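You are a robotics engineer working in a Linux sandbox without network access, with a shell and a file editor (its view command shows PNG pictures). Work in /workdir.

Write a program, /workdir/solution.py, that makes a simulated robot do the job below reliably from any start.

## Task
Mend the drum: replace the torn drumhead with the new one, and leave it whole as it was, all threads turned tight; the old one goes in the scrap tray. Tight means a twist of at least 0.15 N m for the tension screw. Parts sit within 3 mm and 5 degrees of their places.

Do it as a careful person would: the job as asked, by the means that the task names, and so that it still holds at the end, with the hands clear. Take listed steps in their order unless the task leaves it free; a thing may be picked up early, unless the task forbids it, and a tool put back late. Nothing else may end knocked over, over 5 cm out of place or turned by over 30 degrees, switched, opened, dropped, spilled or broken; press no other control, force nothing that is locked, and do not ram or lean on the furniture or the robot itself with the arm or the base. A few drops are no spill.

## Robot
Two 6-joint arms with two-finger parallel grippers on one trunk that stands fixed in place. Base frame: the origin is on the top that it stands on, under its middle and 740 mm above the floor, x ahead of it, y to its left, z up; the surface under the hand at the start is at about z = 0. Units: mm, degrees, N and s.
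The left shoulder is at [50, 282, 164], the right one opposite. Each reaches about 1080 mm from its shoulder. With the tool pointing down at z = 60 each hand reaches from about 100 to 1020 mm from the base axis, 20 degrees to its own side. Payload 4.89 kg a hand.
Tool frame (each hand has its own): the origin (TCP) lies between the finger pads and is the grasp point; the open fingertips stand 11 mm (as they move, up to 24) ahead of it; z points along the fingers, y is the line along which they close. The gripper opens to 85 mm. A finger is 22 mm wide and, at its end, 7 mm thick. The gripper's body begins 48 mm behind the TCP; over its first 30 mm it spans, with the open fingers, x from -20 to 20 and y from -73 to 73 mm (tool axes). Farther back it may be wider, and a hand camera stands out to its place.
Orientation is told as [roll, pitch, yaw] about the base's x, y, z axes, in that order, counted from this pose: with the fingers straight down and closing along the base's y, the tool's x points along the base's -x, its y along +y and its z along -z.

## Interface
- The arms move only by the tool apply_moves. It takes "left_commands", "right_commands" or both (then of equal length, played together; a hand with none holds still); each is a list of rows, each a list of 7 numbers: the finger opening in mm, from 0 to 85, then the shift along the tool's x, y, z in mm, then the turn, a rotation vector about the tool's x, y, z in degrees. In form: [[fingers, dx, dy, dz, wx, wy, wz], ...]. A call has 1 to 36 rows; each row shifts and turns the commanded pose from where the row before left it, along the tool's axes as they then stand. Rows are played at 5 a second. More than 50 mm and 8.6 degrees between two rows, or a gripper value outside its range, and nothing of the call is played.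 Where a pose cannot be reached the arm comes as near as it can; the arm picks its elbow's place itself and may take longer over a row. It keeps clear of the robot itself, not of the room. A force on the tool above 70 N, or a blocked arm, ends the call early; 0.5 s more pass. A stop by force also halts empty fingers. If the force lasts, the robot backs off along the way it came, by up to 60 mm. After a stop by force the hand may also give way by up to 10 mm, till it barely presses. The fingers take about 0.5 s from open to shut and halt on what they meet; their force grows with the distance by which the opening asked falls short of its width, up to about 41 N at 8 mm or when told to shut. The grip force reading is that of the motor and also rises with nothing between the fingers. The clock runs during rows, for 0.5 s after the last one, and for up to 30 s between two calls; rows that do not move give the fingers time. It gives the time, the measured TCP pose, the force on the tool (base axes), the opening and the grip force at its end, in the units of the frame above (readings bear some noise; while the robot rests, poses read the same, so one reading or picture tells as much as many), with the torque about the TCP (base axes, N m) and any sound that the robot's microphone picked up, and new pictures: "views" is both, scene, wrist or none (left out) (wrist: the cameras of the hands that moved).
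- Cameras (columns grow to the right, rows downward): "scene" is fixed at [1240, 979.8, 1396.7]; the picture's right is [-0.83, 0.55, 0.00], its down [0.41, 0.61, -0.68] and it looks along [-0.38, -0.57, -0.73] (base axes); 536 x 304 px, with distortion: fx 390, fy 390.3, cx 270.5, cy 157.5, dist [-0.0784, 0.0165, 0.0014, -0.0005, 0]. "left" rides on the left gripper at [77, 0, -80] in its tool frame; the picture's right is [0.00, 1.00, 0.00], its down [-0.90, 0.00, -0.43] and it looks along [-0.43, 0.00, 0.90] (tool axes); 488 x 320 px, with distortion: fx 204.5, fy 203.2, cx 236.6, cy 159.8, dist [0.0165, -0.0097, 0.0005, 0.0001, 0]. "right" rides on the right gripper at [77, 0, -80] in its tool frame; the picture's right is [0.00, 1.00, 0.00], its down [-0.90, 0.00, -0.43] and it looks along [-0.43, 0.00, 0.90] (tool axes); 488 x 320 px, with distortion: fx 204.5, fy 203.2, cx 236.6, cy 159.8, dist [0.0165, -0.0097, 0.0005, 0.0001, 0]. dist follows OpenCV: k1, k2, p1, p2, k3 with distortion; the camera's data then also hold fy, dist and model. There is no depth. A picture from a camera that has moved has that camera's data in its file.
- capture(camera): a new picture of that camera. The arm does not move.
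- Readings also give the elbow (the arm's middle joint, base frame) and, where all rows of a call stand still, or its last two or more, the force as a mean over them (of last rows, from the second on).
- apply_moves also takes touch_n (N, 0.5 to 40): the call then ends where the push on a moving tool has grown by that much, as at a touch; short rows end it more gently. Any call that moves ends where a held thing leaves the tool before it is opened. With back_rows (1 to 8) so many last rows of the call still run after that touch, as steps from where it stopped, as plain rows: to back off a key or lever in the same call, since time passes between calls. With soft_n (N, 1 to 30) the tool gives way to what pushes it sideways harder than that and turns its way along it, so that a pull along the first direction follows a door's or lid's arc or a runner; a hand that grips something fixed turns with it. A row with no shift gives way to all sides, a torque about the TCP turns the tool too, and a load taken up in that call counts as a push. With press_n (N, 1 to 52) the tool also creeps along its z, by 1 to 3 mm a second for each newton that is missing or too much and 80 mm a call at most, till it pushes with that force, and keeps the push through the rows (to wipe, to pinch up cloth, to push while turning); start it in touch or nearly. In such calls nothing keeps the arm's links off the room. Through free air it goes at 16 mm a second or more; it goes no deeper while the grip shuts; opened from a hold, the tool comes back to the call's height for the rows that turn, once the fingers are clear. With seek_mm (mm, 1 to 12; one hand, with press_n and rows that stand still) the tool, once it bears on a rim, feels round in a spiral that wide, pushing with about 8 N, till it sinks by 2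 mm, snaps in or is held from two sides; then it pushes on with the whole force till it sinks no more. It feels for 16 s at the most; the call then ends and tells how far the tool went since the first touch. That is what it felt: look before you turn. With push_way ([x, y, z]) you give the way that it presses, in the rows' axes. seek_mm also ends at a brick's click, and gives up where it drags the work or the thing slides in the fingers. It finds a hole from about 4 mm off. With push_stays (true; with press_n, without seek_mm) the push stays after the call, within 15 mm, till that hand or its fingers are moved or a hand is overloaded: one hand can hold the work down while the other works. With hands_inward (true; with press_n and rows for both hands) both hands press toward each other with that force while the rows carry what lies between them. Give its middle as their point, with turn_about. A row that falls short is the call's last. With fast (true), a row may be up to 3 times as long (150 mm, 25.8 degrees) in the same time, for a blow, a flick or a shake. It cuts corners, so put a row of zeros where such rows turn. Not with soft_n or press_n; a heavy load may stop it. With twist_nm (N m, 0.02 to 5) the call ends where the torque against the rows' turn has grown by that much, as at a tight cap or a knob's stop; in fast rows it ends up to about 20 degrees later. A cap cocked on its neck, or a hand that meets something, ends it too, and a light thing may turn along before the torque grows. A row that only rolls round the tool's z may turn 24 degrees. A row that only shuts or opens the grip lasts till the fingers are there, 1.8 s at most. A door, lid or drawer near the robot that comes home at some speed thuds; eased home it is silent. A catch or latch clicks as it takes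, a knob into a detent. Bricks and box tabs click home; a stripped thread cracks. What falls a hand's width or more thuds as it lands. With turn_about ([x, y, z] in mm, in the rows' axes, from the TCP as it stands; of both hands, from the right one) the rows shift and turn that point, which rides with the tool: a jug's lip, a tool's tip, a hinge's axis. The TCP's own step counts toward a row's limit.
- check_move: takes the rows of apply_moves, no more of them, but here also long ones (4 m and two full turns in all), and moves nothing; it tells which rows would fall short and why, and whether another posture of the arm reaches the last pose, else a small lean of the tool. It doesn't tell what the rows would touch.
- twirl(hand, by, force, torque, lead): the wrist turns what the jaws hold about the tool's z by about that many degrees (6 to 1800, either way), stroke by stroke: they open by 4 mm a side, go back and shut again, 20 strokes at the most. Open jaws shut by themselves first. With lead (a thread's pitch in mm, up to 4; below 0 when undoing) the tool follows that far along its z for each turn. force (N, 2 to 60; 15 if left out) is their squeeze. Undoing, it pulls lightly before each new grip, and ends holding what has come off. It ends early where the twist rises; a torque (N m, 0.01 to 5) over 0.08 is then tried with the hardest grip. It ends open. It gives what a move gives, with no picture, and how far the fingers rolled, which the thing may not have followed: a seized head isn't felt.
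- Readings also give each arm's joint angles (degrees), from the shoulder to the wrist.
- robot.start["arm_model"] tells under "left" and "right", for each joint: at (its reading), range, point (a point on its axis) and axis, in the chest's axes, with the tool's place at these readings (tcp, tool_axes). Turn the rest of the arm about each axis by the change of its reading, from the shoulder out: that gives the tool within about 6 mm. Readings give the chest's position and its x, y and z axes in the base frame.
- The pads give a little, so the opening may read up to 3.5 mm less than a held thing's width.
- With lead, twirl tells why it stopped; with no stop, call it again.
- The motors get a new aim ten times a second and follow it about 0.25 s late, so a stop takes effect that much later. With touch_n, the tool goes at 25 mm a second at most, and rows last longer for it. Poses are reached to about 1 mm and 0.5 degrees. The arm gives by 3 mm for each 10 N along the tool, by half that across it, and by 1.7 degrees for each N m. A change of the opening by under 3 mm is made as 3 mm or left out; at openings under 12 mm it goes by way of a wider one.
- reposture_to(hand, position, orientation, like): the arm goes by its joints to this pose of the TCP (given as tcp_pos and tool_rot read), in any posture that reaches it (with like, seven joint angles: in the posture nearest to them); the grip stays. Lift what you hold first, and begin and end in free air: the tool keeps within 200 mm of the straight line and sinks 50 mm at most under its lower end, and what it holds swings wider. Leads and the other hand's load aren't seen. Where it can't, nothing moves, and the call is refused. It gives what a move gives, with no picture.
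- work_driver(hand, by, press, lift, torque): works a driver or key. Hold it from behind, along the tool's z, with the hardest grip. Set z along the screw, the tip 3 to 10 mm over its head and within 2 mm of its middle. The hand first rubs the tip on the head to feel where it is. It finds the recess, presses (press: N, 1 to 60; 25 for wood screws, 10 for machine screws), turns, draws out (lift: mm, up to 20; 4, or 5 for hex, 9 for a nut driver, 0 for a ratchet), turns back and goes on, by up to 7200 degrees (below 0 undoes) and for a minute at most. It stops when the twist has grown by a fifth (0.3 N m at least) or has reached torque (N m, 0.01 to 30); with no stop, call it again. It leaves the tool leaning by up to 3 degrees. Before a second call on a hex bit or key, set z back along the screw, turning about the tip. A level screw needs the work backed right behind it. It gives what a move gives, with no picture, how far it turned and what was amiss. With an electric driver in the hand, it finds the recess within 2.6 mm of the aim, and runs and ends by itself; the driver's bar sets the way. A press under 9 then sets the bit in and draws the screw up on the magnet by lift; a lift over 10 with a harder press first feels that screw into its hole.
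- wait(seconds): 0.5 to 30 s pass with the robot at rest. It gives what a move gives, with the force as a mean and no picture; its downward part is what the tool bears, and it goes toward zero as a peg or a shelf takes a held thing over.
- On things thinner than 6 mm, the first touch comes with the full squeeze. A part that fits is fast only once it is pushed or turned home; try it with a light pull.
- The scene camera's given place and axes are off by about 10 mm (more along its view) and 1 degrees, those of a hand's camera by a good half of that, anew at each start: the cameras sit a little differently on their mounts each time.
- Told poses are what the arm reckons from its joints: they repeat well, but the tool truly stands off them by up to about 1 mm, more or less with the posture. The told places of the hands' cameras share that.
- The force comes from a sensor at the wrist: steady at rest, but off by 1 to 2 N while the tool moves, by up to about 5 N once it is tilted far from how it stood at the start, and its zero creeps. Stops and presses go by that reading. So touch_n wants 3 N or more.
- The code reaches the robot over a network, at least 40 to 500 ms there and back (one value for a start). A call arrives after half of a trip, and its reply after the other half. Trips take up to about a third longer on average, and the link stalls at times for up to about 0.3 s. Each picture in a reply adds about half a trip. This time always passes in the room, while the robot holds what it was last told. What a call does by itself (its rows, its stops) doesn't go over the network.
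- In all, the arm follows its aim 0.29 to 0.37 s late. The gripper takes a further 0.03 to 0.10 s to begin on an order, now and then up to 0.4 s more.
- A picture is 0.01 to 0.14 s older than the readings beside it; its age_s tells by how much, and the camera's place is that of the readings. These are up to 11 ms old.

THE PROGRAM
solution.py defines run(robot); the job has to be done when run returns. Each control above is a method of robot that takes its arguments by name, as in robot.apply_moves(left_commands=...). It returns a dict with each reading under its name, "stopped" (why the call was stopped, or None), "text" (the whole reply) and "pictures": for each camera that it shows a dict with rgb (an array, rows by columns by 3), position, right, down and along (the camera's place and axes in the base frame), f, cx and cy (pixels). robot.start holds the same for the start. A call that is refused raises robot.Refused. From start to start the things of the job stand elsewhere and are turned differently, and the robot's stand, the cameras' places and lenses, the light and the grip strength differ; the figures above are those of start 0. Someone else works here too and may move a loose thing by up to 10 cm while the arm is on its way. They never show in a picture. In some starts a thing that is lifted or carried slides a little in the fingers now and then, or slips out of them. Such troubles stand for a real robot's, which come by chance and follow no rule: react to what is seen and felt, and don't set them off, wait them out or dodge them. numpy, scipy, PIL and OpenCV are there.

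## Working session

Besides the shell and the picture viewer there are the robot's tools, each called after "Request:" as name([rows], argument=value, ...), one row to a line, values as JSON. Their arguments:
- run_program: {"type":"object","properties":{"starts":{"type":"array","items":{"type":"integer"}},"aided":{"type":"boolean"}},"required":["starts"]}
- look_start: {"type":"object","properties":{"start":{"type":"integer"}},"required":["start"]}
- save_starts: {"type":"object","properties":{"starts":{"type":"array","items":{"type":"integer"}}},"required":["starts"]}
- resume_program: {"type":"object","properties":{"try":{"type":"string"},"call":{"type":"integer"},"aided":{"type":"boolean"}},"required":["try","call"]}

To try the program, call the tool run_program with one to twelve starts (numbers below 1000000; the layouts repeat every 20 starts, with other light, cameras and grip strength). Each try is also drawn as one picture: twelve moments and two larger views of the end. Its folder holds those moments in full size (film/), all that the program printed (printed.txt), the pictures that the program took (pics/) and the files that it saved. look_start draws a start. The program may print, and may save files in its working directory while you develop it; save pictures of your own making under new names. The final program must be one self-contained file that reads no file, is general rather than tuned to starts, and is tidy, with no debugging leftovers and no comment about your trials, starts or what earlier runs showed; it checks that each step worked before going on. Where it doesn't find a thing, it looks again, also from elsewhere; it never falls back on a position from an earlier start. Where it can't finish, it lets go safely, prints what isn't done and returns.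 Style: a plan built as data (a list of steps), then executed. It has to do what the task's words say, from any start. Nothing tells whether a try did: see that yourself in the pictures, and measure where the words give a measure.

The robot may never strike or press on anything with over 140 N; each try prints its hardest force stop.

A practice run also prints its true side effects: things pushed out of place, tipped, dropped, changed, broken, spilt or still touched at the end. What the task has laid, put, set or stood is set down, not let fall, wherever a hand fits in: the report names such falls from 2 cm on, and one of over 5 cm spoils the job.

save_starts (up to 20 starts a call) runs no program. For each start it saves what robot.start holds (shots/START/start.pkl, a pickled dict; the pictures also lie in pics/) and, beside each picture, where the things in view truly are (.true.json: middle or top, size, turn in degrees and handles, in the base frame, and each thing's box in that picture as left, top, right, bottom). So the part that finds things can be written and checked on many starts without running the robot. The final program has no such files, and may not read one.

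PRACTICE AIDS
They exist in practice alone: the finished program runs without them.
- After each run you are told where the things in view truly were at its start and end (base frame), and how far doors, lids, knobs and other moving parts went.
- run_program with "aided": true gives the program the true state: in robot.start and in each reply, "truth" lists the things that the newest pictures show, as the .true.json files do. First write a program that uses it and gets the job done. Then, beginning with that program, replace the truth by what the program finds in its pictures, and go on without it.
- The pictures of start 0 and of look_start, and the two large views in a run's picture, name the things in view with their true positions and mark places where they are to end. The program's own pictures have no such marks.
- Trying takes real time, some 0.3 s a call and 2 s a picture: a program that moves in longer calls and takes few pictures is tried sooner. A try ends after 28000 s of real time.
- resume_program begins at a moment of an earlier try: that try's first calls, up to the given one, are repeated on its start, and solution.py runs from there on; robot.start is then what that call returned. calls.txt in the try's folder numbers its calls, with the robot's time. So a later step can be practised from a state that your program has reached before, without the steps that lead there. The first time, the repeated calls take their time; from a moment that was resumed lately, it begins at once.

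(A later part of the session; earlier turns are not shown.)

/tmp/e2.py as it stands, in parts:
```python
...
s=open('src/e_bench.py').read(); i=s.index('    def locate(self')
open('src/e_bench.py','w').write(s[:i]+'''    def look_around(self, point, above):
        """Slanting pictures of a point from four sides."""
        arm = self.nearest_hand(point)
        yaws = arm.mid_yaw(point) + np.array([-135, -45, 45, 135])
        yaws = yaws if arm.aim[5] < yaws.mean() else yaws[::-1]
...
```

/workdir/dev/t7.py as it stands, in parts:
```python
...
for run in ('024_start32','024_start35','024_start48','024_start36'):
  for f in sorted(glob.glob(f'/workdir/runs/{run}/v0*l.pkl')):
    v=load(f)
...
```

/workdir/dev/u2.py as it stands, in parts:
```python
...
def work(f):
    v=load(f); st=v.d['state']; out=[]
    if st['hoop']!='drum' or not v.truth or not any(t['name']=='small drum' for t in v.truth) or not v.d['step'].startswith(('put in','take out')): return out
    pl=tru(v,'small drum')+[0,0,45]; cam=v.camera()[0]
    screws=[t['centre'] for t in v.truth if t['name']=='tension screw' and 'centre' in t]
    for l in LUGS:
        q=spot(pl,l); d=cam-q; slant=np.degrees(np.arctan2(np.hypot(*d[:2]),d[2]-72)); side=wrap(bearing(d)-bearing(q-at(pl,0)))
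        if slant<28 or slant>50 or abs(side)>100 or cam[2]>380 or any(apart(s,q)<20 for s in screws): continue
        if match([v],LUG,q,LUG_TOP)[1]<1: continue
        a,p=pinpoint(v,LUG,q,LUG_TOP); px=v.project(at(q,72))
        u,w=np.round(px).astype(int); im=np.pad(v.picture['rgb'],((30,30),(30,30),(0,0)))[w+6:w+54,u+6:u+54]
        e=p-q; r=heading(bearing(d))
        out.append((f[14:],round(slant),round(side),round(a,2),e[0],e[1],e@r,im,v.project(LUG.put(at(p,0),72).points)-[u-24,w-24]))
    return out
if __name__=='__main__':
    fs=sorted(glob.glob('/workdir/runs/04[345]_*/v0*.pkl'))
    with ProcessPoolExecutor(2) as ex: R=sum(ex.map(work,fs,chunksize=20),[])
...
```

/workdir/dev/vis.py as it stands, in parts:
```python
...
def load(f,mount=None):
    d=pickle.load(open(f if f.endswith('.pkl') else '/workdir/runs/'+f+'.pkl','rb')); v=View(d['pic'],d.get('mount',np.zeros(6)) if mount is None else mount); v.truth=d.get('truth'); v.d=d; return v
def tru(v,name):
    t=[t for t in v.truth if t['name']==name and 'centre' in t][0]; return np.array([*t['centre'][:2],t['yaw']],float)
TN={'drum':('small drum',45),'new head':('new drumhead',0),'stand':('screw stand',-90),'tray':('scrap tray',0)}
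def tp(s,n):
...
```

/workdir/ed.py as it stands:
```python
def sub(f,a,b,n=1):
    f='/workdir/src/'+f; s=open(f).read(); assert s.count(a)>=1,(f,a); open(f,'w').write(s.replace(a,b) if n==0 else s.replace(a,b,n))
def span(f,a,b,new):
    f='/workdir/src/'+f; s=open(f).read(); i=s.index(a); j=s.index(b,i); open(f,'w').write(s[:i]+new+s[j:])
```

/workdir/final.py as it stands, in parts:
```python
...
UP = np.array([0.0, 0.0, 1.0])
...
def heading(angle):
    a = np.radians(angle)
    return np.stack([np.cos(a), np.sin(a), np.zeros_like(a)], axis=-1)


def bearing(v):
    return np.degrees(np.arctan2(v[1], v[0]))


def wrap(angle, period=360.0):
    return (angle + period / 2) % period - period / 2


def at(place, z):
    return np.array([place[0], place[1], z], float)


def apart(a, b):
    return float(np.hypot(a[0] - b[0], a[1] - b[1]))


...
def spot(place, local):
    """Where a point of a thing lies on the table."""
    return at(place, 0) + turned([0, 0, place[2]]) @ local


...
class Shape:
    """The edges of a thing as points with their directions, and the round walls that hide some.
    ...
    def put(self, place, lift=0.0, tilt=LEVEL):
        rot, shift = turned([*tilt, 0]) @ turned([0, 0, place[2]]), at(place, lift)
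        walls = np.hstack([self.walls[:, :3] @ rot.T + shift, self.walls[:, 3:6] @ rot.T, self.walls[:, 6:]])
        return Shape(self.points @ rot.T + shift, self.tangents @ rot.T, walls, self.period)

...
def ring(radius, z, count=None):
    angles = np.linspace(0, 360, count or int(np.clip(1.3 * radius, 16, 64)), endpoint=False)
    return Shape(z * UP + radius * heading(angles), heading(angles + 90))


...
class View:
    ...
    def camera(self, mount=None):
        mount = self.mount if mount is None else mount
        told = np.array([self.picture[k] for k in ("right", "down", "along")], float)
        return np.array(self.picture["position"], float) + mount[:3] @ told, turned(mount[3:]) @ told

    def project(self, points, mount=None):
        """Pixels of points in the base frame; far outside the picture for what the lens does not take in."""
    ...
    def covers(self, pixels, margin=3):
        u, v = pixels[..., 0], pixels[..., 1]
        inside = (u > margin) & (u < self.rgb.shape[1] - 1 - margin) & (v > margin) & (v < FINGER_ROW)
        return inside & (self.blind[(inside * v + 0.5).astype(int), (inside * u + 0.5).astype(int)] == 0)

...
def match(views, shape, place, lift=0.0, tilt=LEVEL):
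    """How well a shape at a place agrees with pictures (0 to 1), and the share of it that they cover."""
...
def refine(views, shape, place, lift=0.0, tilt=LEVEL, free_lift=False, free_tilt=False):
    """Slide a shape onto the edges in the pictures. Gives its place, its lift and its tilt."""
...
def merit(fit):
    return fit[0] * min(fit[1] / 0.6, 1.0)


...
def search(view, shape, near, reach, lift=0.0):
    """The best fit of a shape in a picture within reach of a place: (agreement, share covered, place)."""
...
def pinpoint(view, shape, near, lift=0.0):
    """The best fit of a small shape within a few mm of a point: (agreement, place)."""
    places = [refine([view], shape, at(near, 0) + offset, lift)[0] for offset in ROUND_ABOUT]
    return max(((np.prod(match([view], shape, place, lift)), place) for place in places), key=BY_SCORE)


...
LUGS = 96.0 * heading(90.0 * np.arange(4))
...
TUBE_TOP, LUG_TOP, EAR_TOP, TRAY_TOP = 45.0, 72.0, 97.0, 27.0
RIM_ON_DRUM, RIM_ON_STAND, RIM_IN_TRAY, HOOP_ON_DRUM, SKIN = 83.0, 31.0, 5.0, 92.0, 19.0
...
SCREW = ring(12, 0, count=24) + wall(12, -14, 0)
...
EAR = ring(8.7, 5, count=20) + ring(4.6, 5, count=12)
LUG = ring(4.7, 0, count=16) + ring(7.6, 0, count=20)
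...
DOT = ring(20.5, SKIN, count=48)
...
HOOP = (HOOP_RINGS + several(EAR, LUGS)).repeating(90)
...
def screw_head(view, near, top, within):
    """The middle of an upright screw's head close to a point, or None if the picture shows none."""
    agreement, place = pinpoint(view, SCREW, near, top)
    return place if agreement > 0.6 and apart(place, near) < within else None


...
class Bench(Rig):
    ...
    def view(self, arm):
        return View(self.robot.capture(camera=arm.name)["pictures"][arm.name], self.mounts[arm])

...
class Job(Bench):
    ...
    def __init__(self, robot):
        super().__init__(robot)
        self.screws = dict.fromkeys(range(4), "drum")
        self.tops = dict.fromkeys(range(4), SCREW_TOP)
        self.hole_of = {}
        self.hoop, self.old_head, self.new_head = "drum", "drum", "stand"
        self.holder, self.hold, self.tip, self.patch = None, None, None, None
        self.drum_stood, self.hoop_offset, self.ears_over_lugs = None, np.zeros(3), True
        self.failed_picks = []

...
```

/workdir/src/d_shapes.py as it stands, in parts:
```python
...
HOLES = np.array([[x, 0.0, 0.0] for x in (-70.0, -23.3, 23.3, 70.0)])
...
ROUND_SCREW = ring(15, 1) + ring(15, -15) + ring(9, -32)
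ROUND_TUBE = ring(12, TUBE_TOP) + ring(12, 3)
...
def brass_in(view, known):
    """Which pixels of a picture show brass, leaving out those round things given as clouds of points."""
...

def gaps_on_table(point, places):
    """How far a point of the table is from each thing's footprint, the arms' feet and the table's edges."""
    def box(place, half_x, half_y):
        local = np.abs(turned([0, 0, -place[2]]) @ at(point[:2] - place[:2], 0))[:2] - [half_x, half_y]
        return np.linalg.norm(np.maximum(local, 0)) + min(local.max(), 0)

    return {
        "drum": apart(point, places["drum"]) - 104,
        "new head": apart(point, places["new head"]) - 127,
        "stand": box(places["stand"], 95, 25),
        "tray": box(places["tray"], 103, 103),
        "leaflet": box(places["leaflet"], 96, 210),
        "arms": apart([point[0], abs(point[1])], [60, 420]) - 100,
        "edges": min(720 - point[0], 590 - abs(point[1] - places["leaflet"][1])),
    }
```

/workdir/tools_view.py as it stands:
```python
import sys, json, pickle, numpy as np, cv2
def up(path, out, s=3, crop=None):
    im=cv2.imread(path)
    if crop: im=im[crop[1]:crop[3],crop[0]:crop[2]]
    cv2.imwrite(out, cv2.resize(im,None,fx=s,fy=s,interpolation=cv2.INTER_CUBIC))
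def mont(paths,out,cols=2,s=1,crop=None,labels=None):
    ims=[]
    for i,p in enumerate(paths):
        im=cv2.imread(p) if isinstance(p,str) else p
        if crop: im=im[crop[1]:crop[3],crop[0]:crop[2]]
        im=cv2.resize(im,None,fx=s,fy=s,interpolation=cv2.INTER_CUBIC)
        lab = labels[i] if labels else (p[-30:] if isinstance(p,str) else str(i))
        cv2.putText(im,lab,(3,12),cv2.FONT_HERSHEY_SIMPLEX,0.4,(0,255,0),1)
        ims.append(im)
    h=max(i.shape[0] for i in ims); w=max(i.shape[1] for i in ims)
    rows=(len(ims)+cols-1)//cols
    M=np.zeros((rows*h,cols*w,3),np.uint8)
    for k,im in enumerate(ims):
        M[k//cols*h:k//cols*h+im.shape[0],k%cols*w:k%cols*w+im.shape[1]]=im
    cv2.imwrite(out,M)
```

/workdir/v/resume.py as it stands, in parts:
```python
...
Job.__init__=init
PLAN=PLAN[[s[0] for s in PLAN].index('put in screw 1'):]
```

View /workdir/v/a.png

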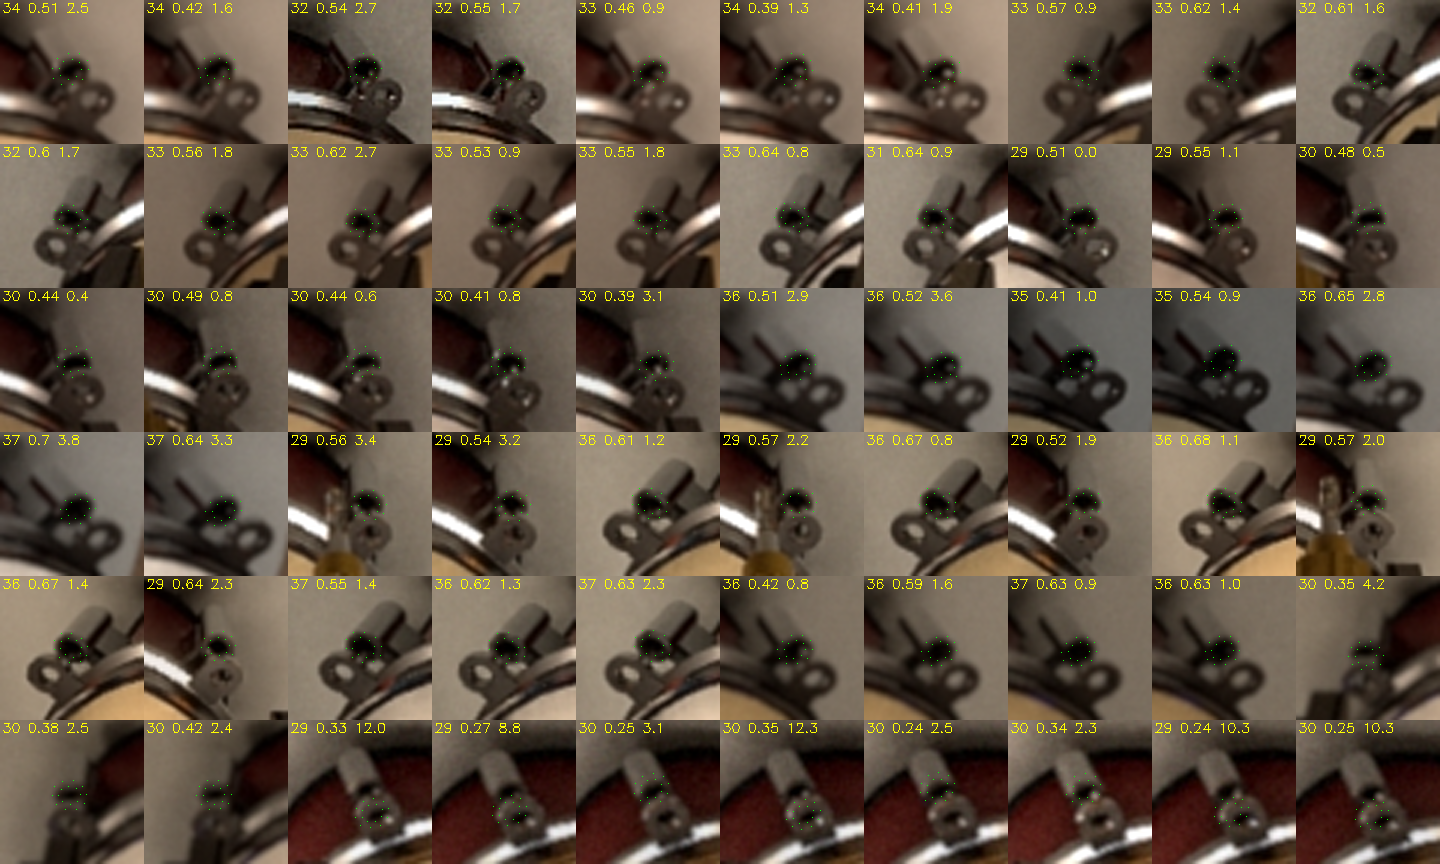

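```bash
cd /workdir/dev && cat > u3.py <<'EOF'
from vis import *
def work(d):
    out=[]
    V=[load(f) for f in sorted(glob.glob(d+'/v0*.pkl'))]
    for v in V:
        st=v.d['state']
        if not v.d['step'].startswith(('put in','run')) or not v.truth: continue
        ks=[k for k,w in st['screws'].items() if w=='drum']; pl=st['places']['drum']
        cam=v.camera()[0]
        if not ks or apart(cam,pl)>70 or cam[2]<340: continue
        dot=refine([v],DOT,pl,RIM_ON_DRUM)[0]
        hoop=refine([v],HOOP,pl,HOOP_ON_DRUM)[0]
        heads={k:screw_head(v,spot(pl,LUGS[k]),st['tops'][k],8) for k in ks}
        if any(h is None for h in heads.values()): continue
        T=tru(v,'small drum')+[0,0,45]; T[2]=pl[2]+wrap(T[2]-pl[2],90)
        if len(ks)>1:
            sh=refine([v],sum([SCREW.put(LUGS[k],st['tops'][k]) for k in ks],Shape(period=90)),pl)[0]
            out.append((d[-7:],len(ks),(dot-sh)[:2],(hoop-sh),(sh-T)))
        else:
            k=ks[0]; h=heads[k]; yaw=bearing(h-dot)-90*k; est=at(h-96*heading(yaw+90*k),yaw)
            out.append((d[-7:],1,[(spot(est,LUGS[j])-spot(T,LUGS[j]))[:2] for j in range(4)],apart(h,dot)))
    return out
if __name__=='__main__':
    with ProcessPoolExecutor(2) as ex: R=sum(ex.map(work,sorted(glob.glob('/workdir/runs/04[345]_*'))),[])
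    for n in(2,3,4):
        A=[r for r in R if r[1]==n]; e=np.array([np.hypot(*r[2]) for r in A]); print(n,len(A),'dot-shell',np.percentile(e,[50,75,90,100]),'hoop-shell',np.percentile([np.hypot(*r[3][:2]) for r in A],[50,75,90,100]),np.percentile([abs(r[3][2]) for r in A],[50,90,100]),'shell-truth',np.std([r[4] for r in A],0))
    A=[r for r in R if r[1]==1]; print(len(A),'radius',np.percentile([r[3] for r in A],[0,10,50,90,100]))
    for j in range(4): print(j,np.percentile([np.hypot(*r[2][j]) for r in A],[50,75,90,100]))
EOF
time python u3.py
cat > u4.py <<'EOF'
from vis import *
def work(f):
    v=load(f); st=v.d['state']; out=[]
    if st['hoop']!='drum' or not v.truth or not v.d['step'].startswith(('put in','take out')): return out
    ks=[k for k,w in st['screws'].items() if w=='drum']
    if len(ks)<2: return out
    pl=st['places']['drum']; cam=v.camera()[0]
    for k,l in enumerate(LUGS):
        q=spot(pl,l); d=cam-q; slant=np.degrees(np.arctan2(np.hypot(*d[:2]),d[2]-72)); side=wrap(bearing(d)-bearing(q-at(pl,0)))
        if slant<31 or abs(side)>100 or cam[2]>380 or k in ks or match([v],LUG,q,LUG_TOP)[1]<1: continue
        b,e=pinpoint(v,EAR,q,HOOP_ON_DRUM); row=[slant,b]
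        for sh in(LUG,ring(4.7,0,count=16),ring(5.2,0,count=16)):
            a,p=pinpoint(v,sh,q,LUG_TOP); r=heading(bearing(d)); row+=[a,(p-e)@r,(p-e)@np.cross(UP,r)]
        out.append(row)
    return out
if __name__=='__main__':
    with ProcessPoolExecutor(2) as ex: E=np.array(sum(ex.map(work,sorted(glob.glob('/workdir/runs/04[345]_*/v0*.pkl')),chunksize=20),[]))
    print(len(E),np.median(E,0),E.std(0),sep='\n'); print(E[:25])
EOF
python u4.py
```

```text
2 32 dot-shell [0.54 0.77 1.   1.4 ] hoop-shell [0.67 1.05 1.33 5.33] [0.21 0.53 3.09] shell-truth [0.81 0.95 0.36]
3 23 dot-shell [0.61 0.85 0.91 1.02] hoop-shell [0.65 0.76 1.18 3.71] [0.31 0.73 0.8 ] shell-truth [0.72 0.92 0.3 ]
4 76 dot-shell [0.62 0.83 0.99 1.14] hoop-shell [0.76 0.97 1.27 5.35] [0.27 0.85 1.93] shell-truth [0.76 0.62 0.32]
34 radius [94.03 95.36 96.29 97.13 97.63]
0 [1.26 1.62 2.03 2.67]
1 [1.21 1.91 2.39 3.15]
2 [1.6  1.91 2.24 2.53]
3 [1.11 1.47 2.32 2.56]
15
[36.32  0.49  0.57 -1.29 -0.87  0.62 -1.71 -1.94  0.59 -1.47 -1.94]
[2.53 0.16 0.06 1.11 1.16 0.11 5.07 2.7  0.1  1.09 2.61]
[[ 33.99   0.43   0.41   0.11  -0.79   0.57   0.63  -1.19   0.59   0.59  -1.22]
 [ 32.37   0.22   0.61   0.07   0.94   0.75   0.11   2.65   0.74   0.23   2.69]
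 [ 32.64   0.19   0.6   -4.03   0.46   0.69  -3.82   2.61   0.69  -3.67   2.53]
 [ 37.36   0.49   0.64  -0.69  -0.87   0.62  -1.05  -2.23   0.68  -1.05  -1.84]
 [ 35.91   0.32   0.63  -1.64   1.21   0.67  -2.03   3.     0.68  -1.96   2.92]
 [ 39.49   0.62   0.56  -1.68  -2.04   0.51  -2.18  -3.63   0.5   -1.69  -3.51]
 [ 39.25   0.57   0.49  -1.34  -1.92   0.83 -21.     0.71   0.5   -1.64  -3.45]
 [ 34.95   0.49   0.59   0.23  -1.78   0.74   0.54  -2.65   0.73   0.41  -2.64]
 [ 39.1    0.63   0.53  -1.59  -1.95   0.54  -1.71  -3.6    0.52  -1.6   -3.38]
 [ 33.25   0.51   0.5   -1.11  -0.45   0.57  -0.79   2.89   0.5   -0.59   2.31]
 [ 38.98   0.66   0.53  -1.29  -1.75   0.52  -1.53  -3.4    0.53  -1.33  -3.15]
 [ 39.11   0.61   0.57  -1.39  -2.15   0.53  -1.77  -3.74   0.51  -1.47  -3.57]
 [ 38.92   0.61   0.51  -1.48  -1.96   0.47  -2.23  -3.56   0.47  -1.75  -3.46]
 [ 36.32   0.2    0.58  -1.18   0.69   0.71  -1.89   2.32   0.7   -1.69   2.24]
 [ 35.28   0.41   0.57   0.89  -0.46   0.75   0.3   -1.94   0.78   0.14  -1.94]]
real	3m35.075s
user	6m8.755s
sys	0m8.986s
```

```bash
cd /workdir/dev && cat > u5.py <<'EOF'
from vis import *
def work(d):
    out={}
    for f in sorted(glob.glob(d+'/v0*.pkl')):
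        v=load(f); st=v.d['state']
        if st['new_head']!='drum' or not v.truth or not any(t['name']=='new drumhead' for t in v.truth): continue
        T=tru(v,'new drumhead'); cam=v.camera()[0]
        if apart(cam,T)>70 or cam[2]<330 or cam[2]>400: continue
        dot=refine([v],DOT,at(T,0),RIM_ON_DRUM)[0]
        if merit(match([v],DOT,dot,RIM_ON_DRUM))<0.7: continue
        out.setdefault(f[-5],[]).append((v.d['pose'][5],*(dot-T)[:2]))
    res=[]
    for a,rows in out.items():
        rows=np.array(rows)
        if len(rows)<8: continue
        e=rows[:,1]+1j*rows[:,2]; A=np.c_[np.ones(len(e)),np.exp(1j*np.radians(rows[:,0]))]
        x=np.linalg.lstsq(A,e,rcond=None)[0]; res.append((d[-7:],a,len(e),round(np.linalg.cond(A),1),abs(x[0]).round(2),abs(x[1]).round(2),np.sqrt(np.mean(abs(e-A@x)**2)).round(2),np.sqrt(np.mean(abs(e)**2)).round(2)))
    return res
if __name__=='__main__':
    with ProcessPoolExecutor(2) as ex: R=sum(ex.map(work,sorted(glob.glob('/workdir/runs/04[345]_*'))),[])
    for r in R: print(*r)
    print(np.sqrt(np.mean(np.array([r[4:] for r in R])**2,0)))
EOF
time python u5.py
```

```text
tart208 l 9 1.4 0.84 0.28 0.42 0.91
tart209 l 11 1.6 1.29 0.05 0.44 1.38
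tart211 l 13 1.7 0.64 0.38 0.36 0.78
tart212 l 14 1.4 0.7 0.18 0.45 0.89
tart213 l 14 1.4 0.34 0.36 0.39 0.6
tart214 l 14 1.5 0.63 0.12 0.37 0.77
tart215 l 14 1.3 1.23 0.12 0.44 1.29
tart216 l 12 1.4 1.23 0.14 0.38 1.29
tart217 l 14 1.3 1.13 0.1 0.45 1.21
tart218 l 15 1.2 0.41 0.21 0.39 0.6
tart219 l 15 1.3 1.55 0.23 0.39 1.67
tart200 l 14 1.5 0.86 0.12 0.42 0.95
tart201 l 17 1.3 0.67 0.5 0.34 0.93
tart202 l 16 1.3 0.45 0.19 0.39 0.6
tart203 l 11 1.1 0.69 0.08 0.37 0.78
tart204 l 12 1.4 1.17 0.21 0.33 1.18
tart205 l 8 1.6 0.4 0.29 0.36 0.63
tart206 l 13 1.4 0.51 0.12 0.43 0.71
tart207 l 17 1.2 0.87 0.42 0.39 0.96
tart228 l 12 1.7 0.52 0.22 0.4 0.7
tart229 l 11 1.6 0.36 0.05 0.38 0.52
tart300 l 17 1.6 0.74 0.23 0.38 0.92
tart301 l 16 1.3 1.02 0.75 0.36 1.35
tart302 l 16 1.3 0.7 0.34 0.33 0.83
tart303 l 11 1.2 0.8 0.21 0.28 0.84
tart312 l 14 1.5 0.73 0.2 0.52 0.97
tart313 l 14 1.5 1.7 0.04 0.41 1.74
tart314 l 14 1.4 1.17 0.14 0.37 1.28
tart315 l 12 1.3 0.85 0.27 0.32 0.9
tart316 l 12 1.6 1.25 0.18 0.35 1.24
tart317 l 14 1.3 1.67 0.13 0.33 1.71
tart318 l 16 1.2 0.66 0.53 0.49 0.91
tart319 l 15 1.4 0.37 0.24 0.43 0.59
[0.93 0.28 0.39 1.04]
real	0m17.757s
user	0m23.412s
sys	0m3.254s
```

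```bash
cd /workdir/dev && cat > u6.py <<'EOF'
from vis import *
def work(d):
    try: off=np.array(pickle.load(open(d+'/state_put_in_screw_1.pkl','rb'))['state']['hoop_offset'])
    except Exception: return None
    first=None; cs=[]
    for f in sorted(glob.glob(d+'/v0*l.pkl')):
        v=load(f); st=v.d['state']
        if st['new_head']!='drum' or st['hoop']!='drum' or not v.truth or not any(t['name']=='new drumhead' for t in v.truth): continue
        T=tru(v,'new drumhead'); cam=v.camera()[0]
        if apart(cam,T)>70 or cam[2]<340 or cam[2]>400: continue
        dot=refine([v],DOT,at(T,0),RIM_ON_DRUM)[0]
        if merit(match([v],DOT,dot,RIM_ON_DRUM))<0.7: continue
        cs.append((dot-T)[:2])
        if first is None and v.d['step']=='put in screw 1':
            hoop=search(v,HOOP.put([0,0,0],HOOP_ON_DRUM)+DOT.put([0,0,0],RIM_ON_DRUM),st['places']['drum'],20)[2]
            first=(hoop+off,dot,tru(v,'small drum')+[0,0,45],hoop)
    if first is None: return None
    A,B,T,H=first; c=np.mean(cs,0)
    return [*(A[:2]-c-T[:2]),*(B[:2]-c-T[:2]),wrap(A[2]-T[2],90),wrap(H[2]-T[2],90)]
if __name__=='__main__':
    with ProcessPoolExecutor(2) as ex: R=np.array([r for r in ex.map(work,sorted(glob.glob('/workdir/runs/04[345]_*'))) if r])
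    print(R); print(len(R),'A',np.percentile(np.hypot(R[:,0],R[:,1]),[50,90,100]),'B',np.percentile(np.hypot(R[:,2],R[:,3]),[50,90,100]),'mean',np.percentile(np.hypot(R[:,0]+R[:,2],R[:,1]+R[:,3])/2,[50,90,100]),'yaw',R[:,4:].std(0),abs(R[:,4:]).max(0))
EOF
time python u6.py
```

```text
[[-0.01  0.04 -0.18 -0.39  0.21  0.92]
 [-1.23 -0.16  0.01 -0.33 -0.54 -0.22]
 [-0.96 -0.61 -1.55 -1.23  0.2  -0.77]
 [ 0.07 -0.44 -0.36 -0.66 -0.37 -0.25]
 [ 0.06  0.21  0.8   0.03  0.34  0.86]
 [-0.9  -0.23  0.49  0.83 -0.05  0.15]
 [-0.13 -0.96  0.41 -0.83 -0.07  0.02]
 [-0.53  0.77  0.22 -0.26  0.66  0.41]
 [ 0.59  0.36  0.12 -0.48 -0.31 -0.45]
 [-0.57 -0.79 -0.02 -1.38 -0.53 -0.78]
 [-1.22 -0.65 -0.47 -0.21 -0.29 -1.12]
 [-0.54 -0.43 -0.12 -0.46 -0.24 -0.29]
 [ 0.63 -1.1   0.9  -0.66  0.07  0.21]
 [-0.39 -0.28  0.21 -0.55  0.11 -0.2 ]
 [-1.18 -0.02 -0.09  0.48 -0.66 -1.44]
 [-0.49 -0.44  0.1  -0.78  0.21  0.53]
 [-0.18 -0.13 -0.8  -0.89  0.81  0.38]
 [ 0.42 -1.16  1.58 -1.02 -0.18 -0.52]
 [ 0.04  0.6   0.49 -0.2  -0.51  0.  ]
 [-0.9  -0.21 -0.4  -0.17 -0.81  0.23]
 [ 0.06  0.24  0.39  0.53 -0.12  0.57]
 [-0.23 -0.62  0.   -1.    0.02 -0.03]
 [ 0.75 -0.98 -0.35 -0.88 -0.2  -0.77]
 [-0.16 -0.78  0.45 -0.77 -0.35 -0.55]
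 [ 0.18 -0.17  0.14 -0.52 -0.08 -0.09]
 [ 0.06 -0.48  0.92 -0.13  0.4   0.63]
 [-0.54  0.24  0.09  0.46 -0.75 -0.69]
 [-0.77 -0.84  0.05 -1.21 -0.06  0.21]
 [ 0.73 -0.38  1.    0.95 -0.66 -0.7 ]
 [ 0.46  0.4   0.93 -0.91 -0.15 -0.77]
 [ 0.64 -0.44  0.41 -1.12 -0.71 -0.65]
 [ 0.97 -1.72  1.39 -0.19 -0.16  0.05]
 [-0.2   1.13 -0.53 -0.44  0.32  0.19]]
33 A [0.8  1.24 1.97] B [0.8  1.38 1.98] mean [0.67 1.16 1.55] yaw [0.39 0.56] [0.81 1.44]
real	0m18.075s
user	0m25.984s
sys	0m2.283s
```

```bash
cd /workdir && awk '/== STEP put in screw 3/,/== STEP put in screw 2/' runs/045_start300/log.txt | grep -v '   pin' | sed -e "s/('tor.*//" -e "s/('crew', \[[0-9.]*, [-0-9.]*, 41.0\][^)]*), //g" | cut -c1-230 | sed -n 8,75p; grep '!!' runs/045_start300/log.txt runs/044_start206/log.txt | cut -c1-200
```

```text
#362 t=871.4 l [443.7, 69.0, 84.1] [0.2, 0.0, -99.2] F [0.81, 0.23, 0.51] T [-0.03, 0.16, 0.0] o 24.4 42.9 
#363 t=873.1 l [443.2, 69.2, 129.4] [0.2, 0.0, -99.2] F [0.7, 0.3, -0.1] T [-0.06, 0.09, -0.02] o 24.4 42.3 
#364 t=875.4 l [568.0, -93.8, 230.3] [0.2, 0.0, -99.2] F [1.0, 0.2, -0.6] T [-0.06, 0.13, -0.02] o 24.4 42.6 
#365 view v0365l [('drum', [574.0, -77.0, 50.0], 92.0, 0), ('new', [574.0, -77.0, 92.0], 84.0, 0), ('hoop', [574.0, -78.0, 102.0], 92.0, 0), ('crew', [567.0, -95.0, 188.0], -55.0, 2), ('crew', [645.0, -142.0, 99.0], 151.0, 0), 
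#366 t=878.8 l [577.6, -92.8, 230.2] [0.2, 0.0, -74.3] F [0.1, 0.4, -0.2] T [-0.09, 0.02, 0.0] o 24.4 42.8 
#367 view v0367l [('drum', [574.0, -77.0, 50.0], 92.0, 0), ('new', [574.0, -77.0, 92.0], 84.0, 0), ('hoop', [574.0, -78.0, 102.0], 92.0, 0), ('crew', [578.0, -94.0, 188.0], -30.0, 2), ('crew', [645.0, -142.0, 99.0], 151.0, 0), 
   TIP ([-1.5, -1.7, 76.0], 0)
#368 t=881.8 l [579.8, -103.3, 313.2] [-0.3, -0.1, -74.4] F [1.1, -0.2, -0.2] T [0.02, 0.16, -0.03] o 24.4 43.3 
#369 view v0369l [('drum', [574.0, -77.0, 50.0], 92.0, 0), ('new', [574.0, -77.0, 92.0], 84.0, 0), ('hoop', [574.0, -78.0, 102.0], 92.0, 0), ('crew', [579.0, -104.0, 271.0], -30.0, 2), ('crew', [645.0, -142.0, 99.0], 151.0, 0), 
   fit 150 0.8 1.0 [573.5, -76.6, -42.7] was [571.9, -73.4, -43.8]
#370 t=888.4 l [502.8, -13.1, 229.5] [-0.2, 0.0, 128.0] F [1.1, 0.1, -0.2] T [-0.02, 0.14, 0.0] o 24.4 42.3 
#371 t=890.8 l [503.0, -13.4, 187.1] [-0.2, -0.1, 128.4] F [1.2, 0.4, 0.0] T [-0.07, 0.16, 0.0] o 24.4 42.9 {'touch_n': 5.0}
#372 t=892.1 l [503.0, -13.4, 187.2] [-0.2, -0.1, 128.4] F [1.04, 0.29, -0.04] T [-0.07, 0.14, 0.0] o 24.1 43.6 
#373 t=896.6 l [503.7, -13.7, 158.8] [-0.2, -0.1, 128.4] F [1.2, -0.1, -0.4] T [-0.01, 0.17, 0.01] o 24.1 42.5 {'touch_n': 3.5}
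#374 t=897.7 l [502.7, -14.1, 152.4] [-0.2, -0.1, 128.4] F [1.4, 0.0, 0.1] T [0.01, 0.2, 0.01] o 24.1 42.6 
#375 t=898.6 l [503.8, -14.6, 153.1] [0.3, 0.1, 127.9] F [0.5, -0.1, -0.8] T [0.01, 0.07, 0.01] o 24.1 42.4 
#376 t=899.5 l [502.9, -15.5, 152.9] [-0.2, -0.1, 128.4] F [1.1, -0.3, -0.2] T [0.04, 0.14, 0.01] o 24.1 42.9 
#377 t=901.9 l [502.7, -14.8, 143.4] [-0.3, -0.2, 128.4] F [1.2, 0.6, 0.2] T [0.02, 0.08, 0.0] o 24.1 43.1 {'touch_n': 3.5} stopped in row 9 (left hand): TOUCH
#378 t=904.2 l [501.3, -13.4, 138.1] [0.0, 0.5, 68.3] F [-0.6, 1.2, -0.1] T [-0.08, 0.03, 0.02] o 24.1 43.4 {'press_n': 4}
#379 t=905.7 l [501.0, -13.4, 140.8] [0.0, 0.5, 68.3] F [1.01, -0.36, -1.48] T [0.06, 0.11, 0.0] o 24.1 42.8 
#380 t=908.2 l [503.3, -15.7, 152.2] [-0.1, -0.3, 127.8] F [0.5, -0.1, -0.1] T [0.06, 0.15, 0.0] o 24.1 42.5 
#381 t=909.1 l [503.9, -15.0, 153.0] [-0.2, 0.0, 128.3] F [-1.8, 1.8, -0.9] T [0.01, 0.14, 0.0] o 24.1 42.8 
#382 t=910.0 l [504.9, -15.6, 152.8] [-0.1, -0.2, 128.3] F [-2.8, 2.4, 0.7] T [0.15, 0.3, -0.01] o 24.1 42.5 
#383 t=910.9 l [505.1, -15.4, 153.0] [0.3, -0.1, 128.2] F [-2.4, 2.4, -1.1] T [0.18, 0.23, 0.0] o 24.1 43.0 
#384 t=913.1 l [505.5, -15.2, 145.7] [0.2, 0.3, 128.3] F [0.0, 0.0, -0.7] T [0.1, 0.13, 0.0] o 24.1 43.2 {'touch_n': 3.5} stopped in row 8 (left hand): TOUCH
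#385 t=915.0 l [505.3, -14.9, 140.8] [0.3, 0.2, 128.3] F [-0.42, 0.32, 1.31] T [0.07, 0.27, 0.0] o 24.1 42.7 {'press_n': 4, 'soft_n': 1}
#386 t=917.5 l [502.1, -14.4, 140.7] [0.2, 0.4, 67.8] F [-5.1, -0.2, 3.7] T [-0.06, 0.54, 0.02] o 24.1 43.1 {'press_n': 4}
#387 t=919.0 l [503.3, -14.3, 142.7] [-0.2, 0.1, 67.8] F [-0.5, -0.83, 0.5] T [0.02, 0.21, -0.02] o 24.1 42.2 
#388 t=920.5 l [503.9, -14.4, 144.3] [-0.3, 0.0, 67.8] F [0.33, -0.4, -0.61] T [0.05, 0.09, -0.02] o 24.1 43.3 
#389 t=923.0 l [504.5, -16.6, 152.3] [-0.7, -0.2, 128.4] F [-1.5, 2.8, -0.8] T [0.09, 0.25, -0.01] o 24.1 42.9 
#390 t=923.9 l [505.0, -13.9, 153.1] [-0.3, 0.5, 128.0] F [0.8, 0.4, -0.3] T [-0.07, 0.1, 0.0] o 24.1 43.2 
#391 t=924.9 l [504.3, -13.4, 152.8] [0.3, 0.2, 127.9] F [0.9, -0.5, -0.2] T [-0.01, 0.08, 0.0] o 24.1 42.6 
#392 t=925.7 l [504.6, -13.7, 152.7] [0.0, -0.4, 128.5] F [0.8, -0.4, -0.5] T [0.01, 0.09, 0.0] o 24.1 42.8 
#393 t=928.7 l [503.4, -12.6, 137.8] [0.0, -0.5, 128.5] F [-2.7, 2.4, -1.6] T [0.0, 0.07, -0.01] o 24.1 42.5 {'touch_n': 3.5} stopped in row 11 (left hand): TOUCH
#394 t=929.9 l [504.2, -13.2, 154.6] [-0.2, 0.1, 127.9] F [0.4, -0.3, -0.4] T [0.02, 0.05, 0.0] o 24.1 42.9 
#395 t=930.8 l [502.8, -13.5, 153.2] [0.3, 0.2, 128.4] F [0.8, 0.9, -0.4] T [-0.1, 0.11, 0.0] o 24.1 42.6 
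#396 t=931.6 l [502.1, -13.1, 153.0] [-0.2, 0.1, 127.9] F [1.0, -0.3, -0.3] T [0.02, 0.08, 0.0] o 24.1 42.9 
#397 t=934.4 l [502.7, -13.2, 141.7] [-0.2, 0.1, 127.9] F [0.9, -0.7, 0.2] T [-0.02, -0.07, 0.0] o 24.1 42.7 {'touch_n': 3.5} stopped in row 11 (left hand): TOUCH
#398 t=936.7 l [499.1, -12.7, 140.4] [0.4, 0.4, 68.2] F [-1.6, -1.5, 0.6] T [-0.27, 0.27, 0.02] o 24.1 42.9 {'press_n': 4}
#399 t=938.3 l [500.5, -11.9, 142.8] [0.3, -0.1, 68.1] F [0.53, -0.02, -0.1] T [-0.04, 0.15, 0.0] o 24.1 42.7 
#400 t=939.8 l [500.5, -11.9, 143.7] [0.3, -0.1, 68.1] F [0.89, 0.43, -0.08] T [-0.08, 0.13, 0.0] o 24.1 42.8 
#401 t=942.3 l [501.4, -13.3, 152.4] [-0.4, 0.0, 128.3] F [0.5, -0.1, 0.1] T [-0.01, 0.07, -0.01] o 24.1 42.5 
#402 t=943.2 l [501.2, -15.4, 153.1] [0.0, 0.2, 128.2] F [1.1, 0.2, -0.1] T [-0.02, 0.15, 0.0] o 24.1 43.0 
#403 t=945.6 l [501.3, -15.5, 143.6] [0.0, 0.2, 128.2] F [0.5, 0.3, 1.0] T [-0.04, 0.07, 0.0] o 24.1 42.6 {'touch_n': 3.5} stopped in row 9 (left hand): TOUCH
#404 t=947.5 l [501.3, -15.5, 143.6] [0.0, 0.1, 128.2] F [0.18, 0.63, 3.11] T [-0.01, 0.12, 0.0] o 24.1 43.2 {'press_n': 4, 'soft_n': 1}
#405 t=949.8 l [498.6, -14.0, 137.8] [0.1, -0.2, 67.8] F [-1.1, 1.2, 3.2] T [0.06, 0.2, 0.01] o 24.1 42.7 {'press_n': 4}
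#406 t=951.4 l [498.4, -14.2, 139.1] [0.1, -0.1, 68.1] F [-0.58, 0.52, 0.02] T [0.07, 0.24, 0.0] o 24.1 42.8 
#407 t=952.9 l [498.6, -14.4, 139.2] [0.3, -0.1, 68.1] F [-1.71, 1.25, -1.09] T [0.13, 0.26, 0.02] o 24.1 43.0 
#408 t=954.4 l [499.1, -14.2, 141.8] [-0.1, -0.1, 68.1] F [-0.47, 0.76, -0.83] T [-0.04, 0.09, -0.01] o 24.1 42.7 
#409 t=956.9 l [500.9, -15.0, 151.2] [-0.1, -0.1, 128.7] F [0.7, -0.1, -0.8] T [0.05, 0.04, 0.0] o 24.1 43.3 
#410 t=957.8 l [502.0, -16.5, 152.7] [0.2, -0.1, 128.1] F [-2.3, 2.2, -0.3] T [0.2, 0.23, -0.01] o 24.1 42.9 
#411 t=958.7 l [501.8, -16.8, 152.8] [0.0, -0.2, 128.2] F [-1.3, 3.6, -2.2] T [0.24, 0.17, -0.01] o 24.1 42.3 
#412 t=959.6 l [502.2, -17.7, 152.7] [0.0, -0.3, 128.2] F [-2.0, 4.0, -1.6] T [0.23, 0.18, -0.01] o 24.1 42.3 
#413 t=960.9 l [502.5, -17.3, 152.2] [0.1, 0.2, 128.2] F [0.4, 0.4, -0.8] T [0.05, 0.15, -0.02] o 24.1 42.6 {'touch_n': 3.5} stopped in row 4 (left hand): TOUCH
#414 t=962.8 l [502.1, -16.7, 147.7] [0.0, 0.2, 128.2] F [-0.35, 1.91, 0.76] T [-0.02, 0.04, 0.01] o 24.1 42.8 {'press_n': 4, 'soft_n': 1}
#415 t=965.1 l [498.9, -15.5, 142.0] [0.3, -0.3, 68.0] F [-3.3, 2.6, 0.5] T [0.17, 0.28, 0.02] o 24.1 43.6 {'press_n': 4}
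#416 t=966.6 l [499.2, -15.1, 144.6] [0.1, -0.3, 68.2] F [-1.62, 1.61, -1.09] T [0.18, 0.19, 0.0] o 24.1 42.9 
#417 t=969.1 l [501.5, -17.0, 153.0] [0.0, 0.4, 128.3] F [0.3, -0.2, -0.5] T [0.0, 0.03, 0.01] o 24.1 43.2 
#418 t=970.0 l [503.6, -16.8, 153.0] [0.1, 0.2, 128.3] F [-1.1, 1.3, 0.0] T [0.02, 0.21, 0.0] o 24.1 42.6 
#419 t=970.9 l [504.0, -17.1, 153.0] [-0.3, -0.3, 128.3] F [-1.5, 2.0, 0.9] T [0.02, 0.29, 0.01] o 24.1 43.1 
#420 t=971.8 l [504.1, -16.8, 153.0] [0.1, -0.1, 128.3] F [-2.5, 3.2, 1.2] T [0.14, 0.27, 0.01] o 24.1 43.2 
#421 t=973.4 l [504.5, -17.6, 150.2] [0.0, 0.0, 128.3] F [0.6, 0.7, -0.1] T [-0.1, 0.08, -0.01] o 24.1 43.2 {'touch_n': 3.5} stopped in row 5 (left hand): TOUCH
#422 t=975.3 l [504.2, -17.1, 145.5] [-0.1, 0.1, 127.8] F [-0.91, 1.3, 0.62] T [-0.02, 0.1, 0.01] o 24.1 43.0 {'press_n': 4, 'soft_n': 1}
#423 t=977.6 l [500.6, -15.6, 142.3] [1.1, 0.2, 68.6] F [-7.4, 0.9, 4.9] T [0.2, 0.61, 0.08] o 24.1 42.8 {'press_n': 4}
#424 t=979.1 l [501.4, -14.6, 143.0] [0.8, -0.3, 68.3] F [-3.46, 3.48, -0.84] T [0.16, 0.28, 0.03] o 24.1 43.1 
#425 t=980.6 l [501.7, -14.9, 144.0] [0.9, -0.4, 68.3] F [-3.94, 4.37, -1.17] T [0.21, 0.39, 0.04] o 24.1 42.3 
#426 t=982.1 l [502.0, -14.6, 145.9] [0.9, -0.4, 68.3] F [-4.24, 4.53, -1.56] T [0.22, 0.31, 0.04] o 24.1 42.8 
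#427 t=985.2 l [504.1, -13.6, 157.6] [-0.5, 0.6, 127.9] F [0.8, 0.6, -0.8] T [-0.08, 0.05, -0.01] o 24.1 42.4 
runs/045_start300/log.txt:!! TROUBLE Trouble('the screw does not find its thread')
runs/045_start300/log.txt:#504 t=1121.6 l [525.3, -13.1, 230.5] [0.1, 0.0, -99.5] F [0.7, -0.1, -0.6] T [-0.03, 0.12, -0.02] o 0.0 34.4  !! stopped in row 6 (left hand): the held thing left the tool
runs/045_start300/log.txt:!! TROUBLE Trouble('what the left hand held has left its fingers')
runs/044_start206/log.txt:!! TROUBLE Trouble('the screw does not find its thread')
```

```bash
cd /workdir && PYTHONPATH=$PYTHONPATH:dev python - <<'EOF'
from ed import *
sub('d_shapes.py','''def gaps_on_table(point, places):''','''def brass_round(view, point, known):
    """The middle of the brass that a picture shows round a point, or None if it is too little for a screw's head."""
    offsets = np.arange(-26.0, 27.0, 2)
    grid = point + np.stack(np.meshgrid(offsets, offsets, 0), axis=-1)[:, :, 0]
    share = cv2.remap(brass_in(view, known), view.project(grid).astype(np.float32), None, cv2.INTER_LINEAR)
    return np.tensordot(share, grid, 2) / share.sum() if share.sum() > 50 else None


def gaps_on_table(point, places):''')
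EOF
cd dev && cat > u7.py <<'EOF'
from vis import *
def work(f):
    v=load(f); st=v.d['state']; out=[]
    if st['hoop']!='drum' or not v.truth or not v.d['step'].startswith(('put in','take out','run','tigh')) or 'hand' in st['screws'].values(): return out
    pl=st['places']['drum']; cam=v.camera()[0]
    screws=[np.array(t['centre']) for t in v.truth if t['name']=='tension screw' and 'centre' in t]
    known=[ROUND_SCREW.points+at(s,75) for s in screws if s[2]<50]+[ROUND_TUBE.points+spot(st['places']['stand'],h) for h in HOLES]
    b=None
    for l in LUGS:
        q=at(spot(pl,l),122)
        if apart(cam,q)>75 or cam[2]>380 or not v.covers(v.project(q+26*heading(np.arange(0,360,45)))).all(): continue
        b=brass_in(v,known) if b is None else b
        offsets=np.arange(-26.0,27.0,2); grid=q+np.stack(np.meshgrid(offsets,offsets,0),axis=-1)[:,:,0]
        share=cv2.remap(b,v.project(grid).astype(np.float32),None,cv2.INTER_LINEAR); c=np.tensordot(share,grid,2)/max(share.sum(),1e-6)
        u,w=np.round(v.project(q)).astype(int); im=np.pad(v.picture['rgb'],((40,40),(40,40),(0,0)))[w+10:w+70,u+10:u+70].copy(); m=np.pad(b,((40,200),(40,40)))[w+10:w+70,u+10:u+70]
        out.append((f[14:],any(apart(s,q)<8 and s[2]>80 for s in screws),share.sum(),apart(c,q),im,m,st['new_head']))
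    return out
if __name__=='__main__':
    with ProcessPoolExecutor(2) as ex: R=sum(ex.map(work,sorted(glob.glob('/workdir/runs/04[345]_*/v0*.pkl')),chunksize=20),[])
    for nh in('stand','drum'):
      for p in(True,False):
        A=np.array([r[2:4] for r in R if r[1]==p and r[6]==nh]); 
        if len(A): print(nh,p,len(A),'amount',np.percentile(A[:,0],[0,2,10,50,90,98,100]),'off',np.percentile(A[:,1],[50,90,100]))
    S=sorted([r for r in R if r[1]],key=lambda r:r[2])[:10]+sorted([r for r in R if not r[1]],key=lambda r:-r[2])[:10]+sorted([r for r in R if r[1]],key=lambda r:-r[3])[:10]
    tiles=[]
    for r in S:
        im=r[4][...,::-1].copy(); g=im.copy(); g[r[5]>0]=(0,255,0); t=cv2.resize(np.vstack([im,g]),None,fx=2.3,fy=2.3); cv2.putText(t,f'{r[2]:.0f} {r[3]:.1f}',(2,12),0,0.45,(0,255,255),1); tiles.append(t)
    cv2.imwrite('/workdir/v/a.png',np.vstack([np.hstack(tiles[i:i+10]) for i in range(0,30,10)]))
EOF
python u7.py
```

```text
stand True 4 amount [ 44.51  44.55  44.72  74.26 126.19 134.03 135.99] off [4.49 7.88 8.6 ]
stand False 2 amount [0. 0. 0. 0. 0. 0. 0.] off [543.57 543.9  543.99]
drum False 2 amount [0. 0. 0. 0. 0. 0. 0.] off [632.11 632.39 632.47]Traceback (most recent call last):
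  File "/workdir/dev/u7.py", line 28, in <module>
    cv2.imwrite('/workdir/v/a.png',np.vstack([np.hstack(tiles[i:i+10]) for i in range(0,30,10)]))
                                              ~~~~~~~~~^^^^^^^^^^^^^^^
    return _nx.concatenate(arrs, 1, dtype=dtype, casting=casting)
           ~~~~~~~~~~~~~~~^^^^^^^^^^^^^^^^^^^^^^^^^^^^^^^^^^^^^^^
ValueError: need at least one array to concatenate
```

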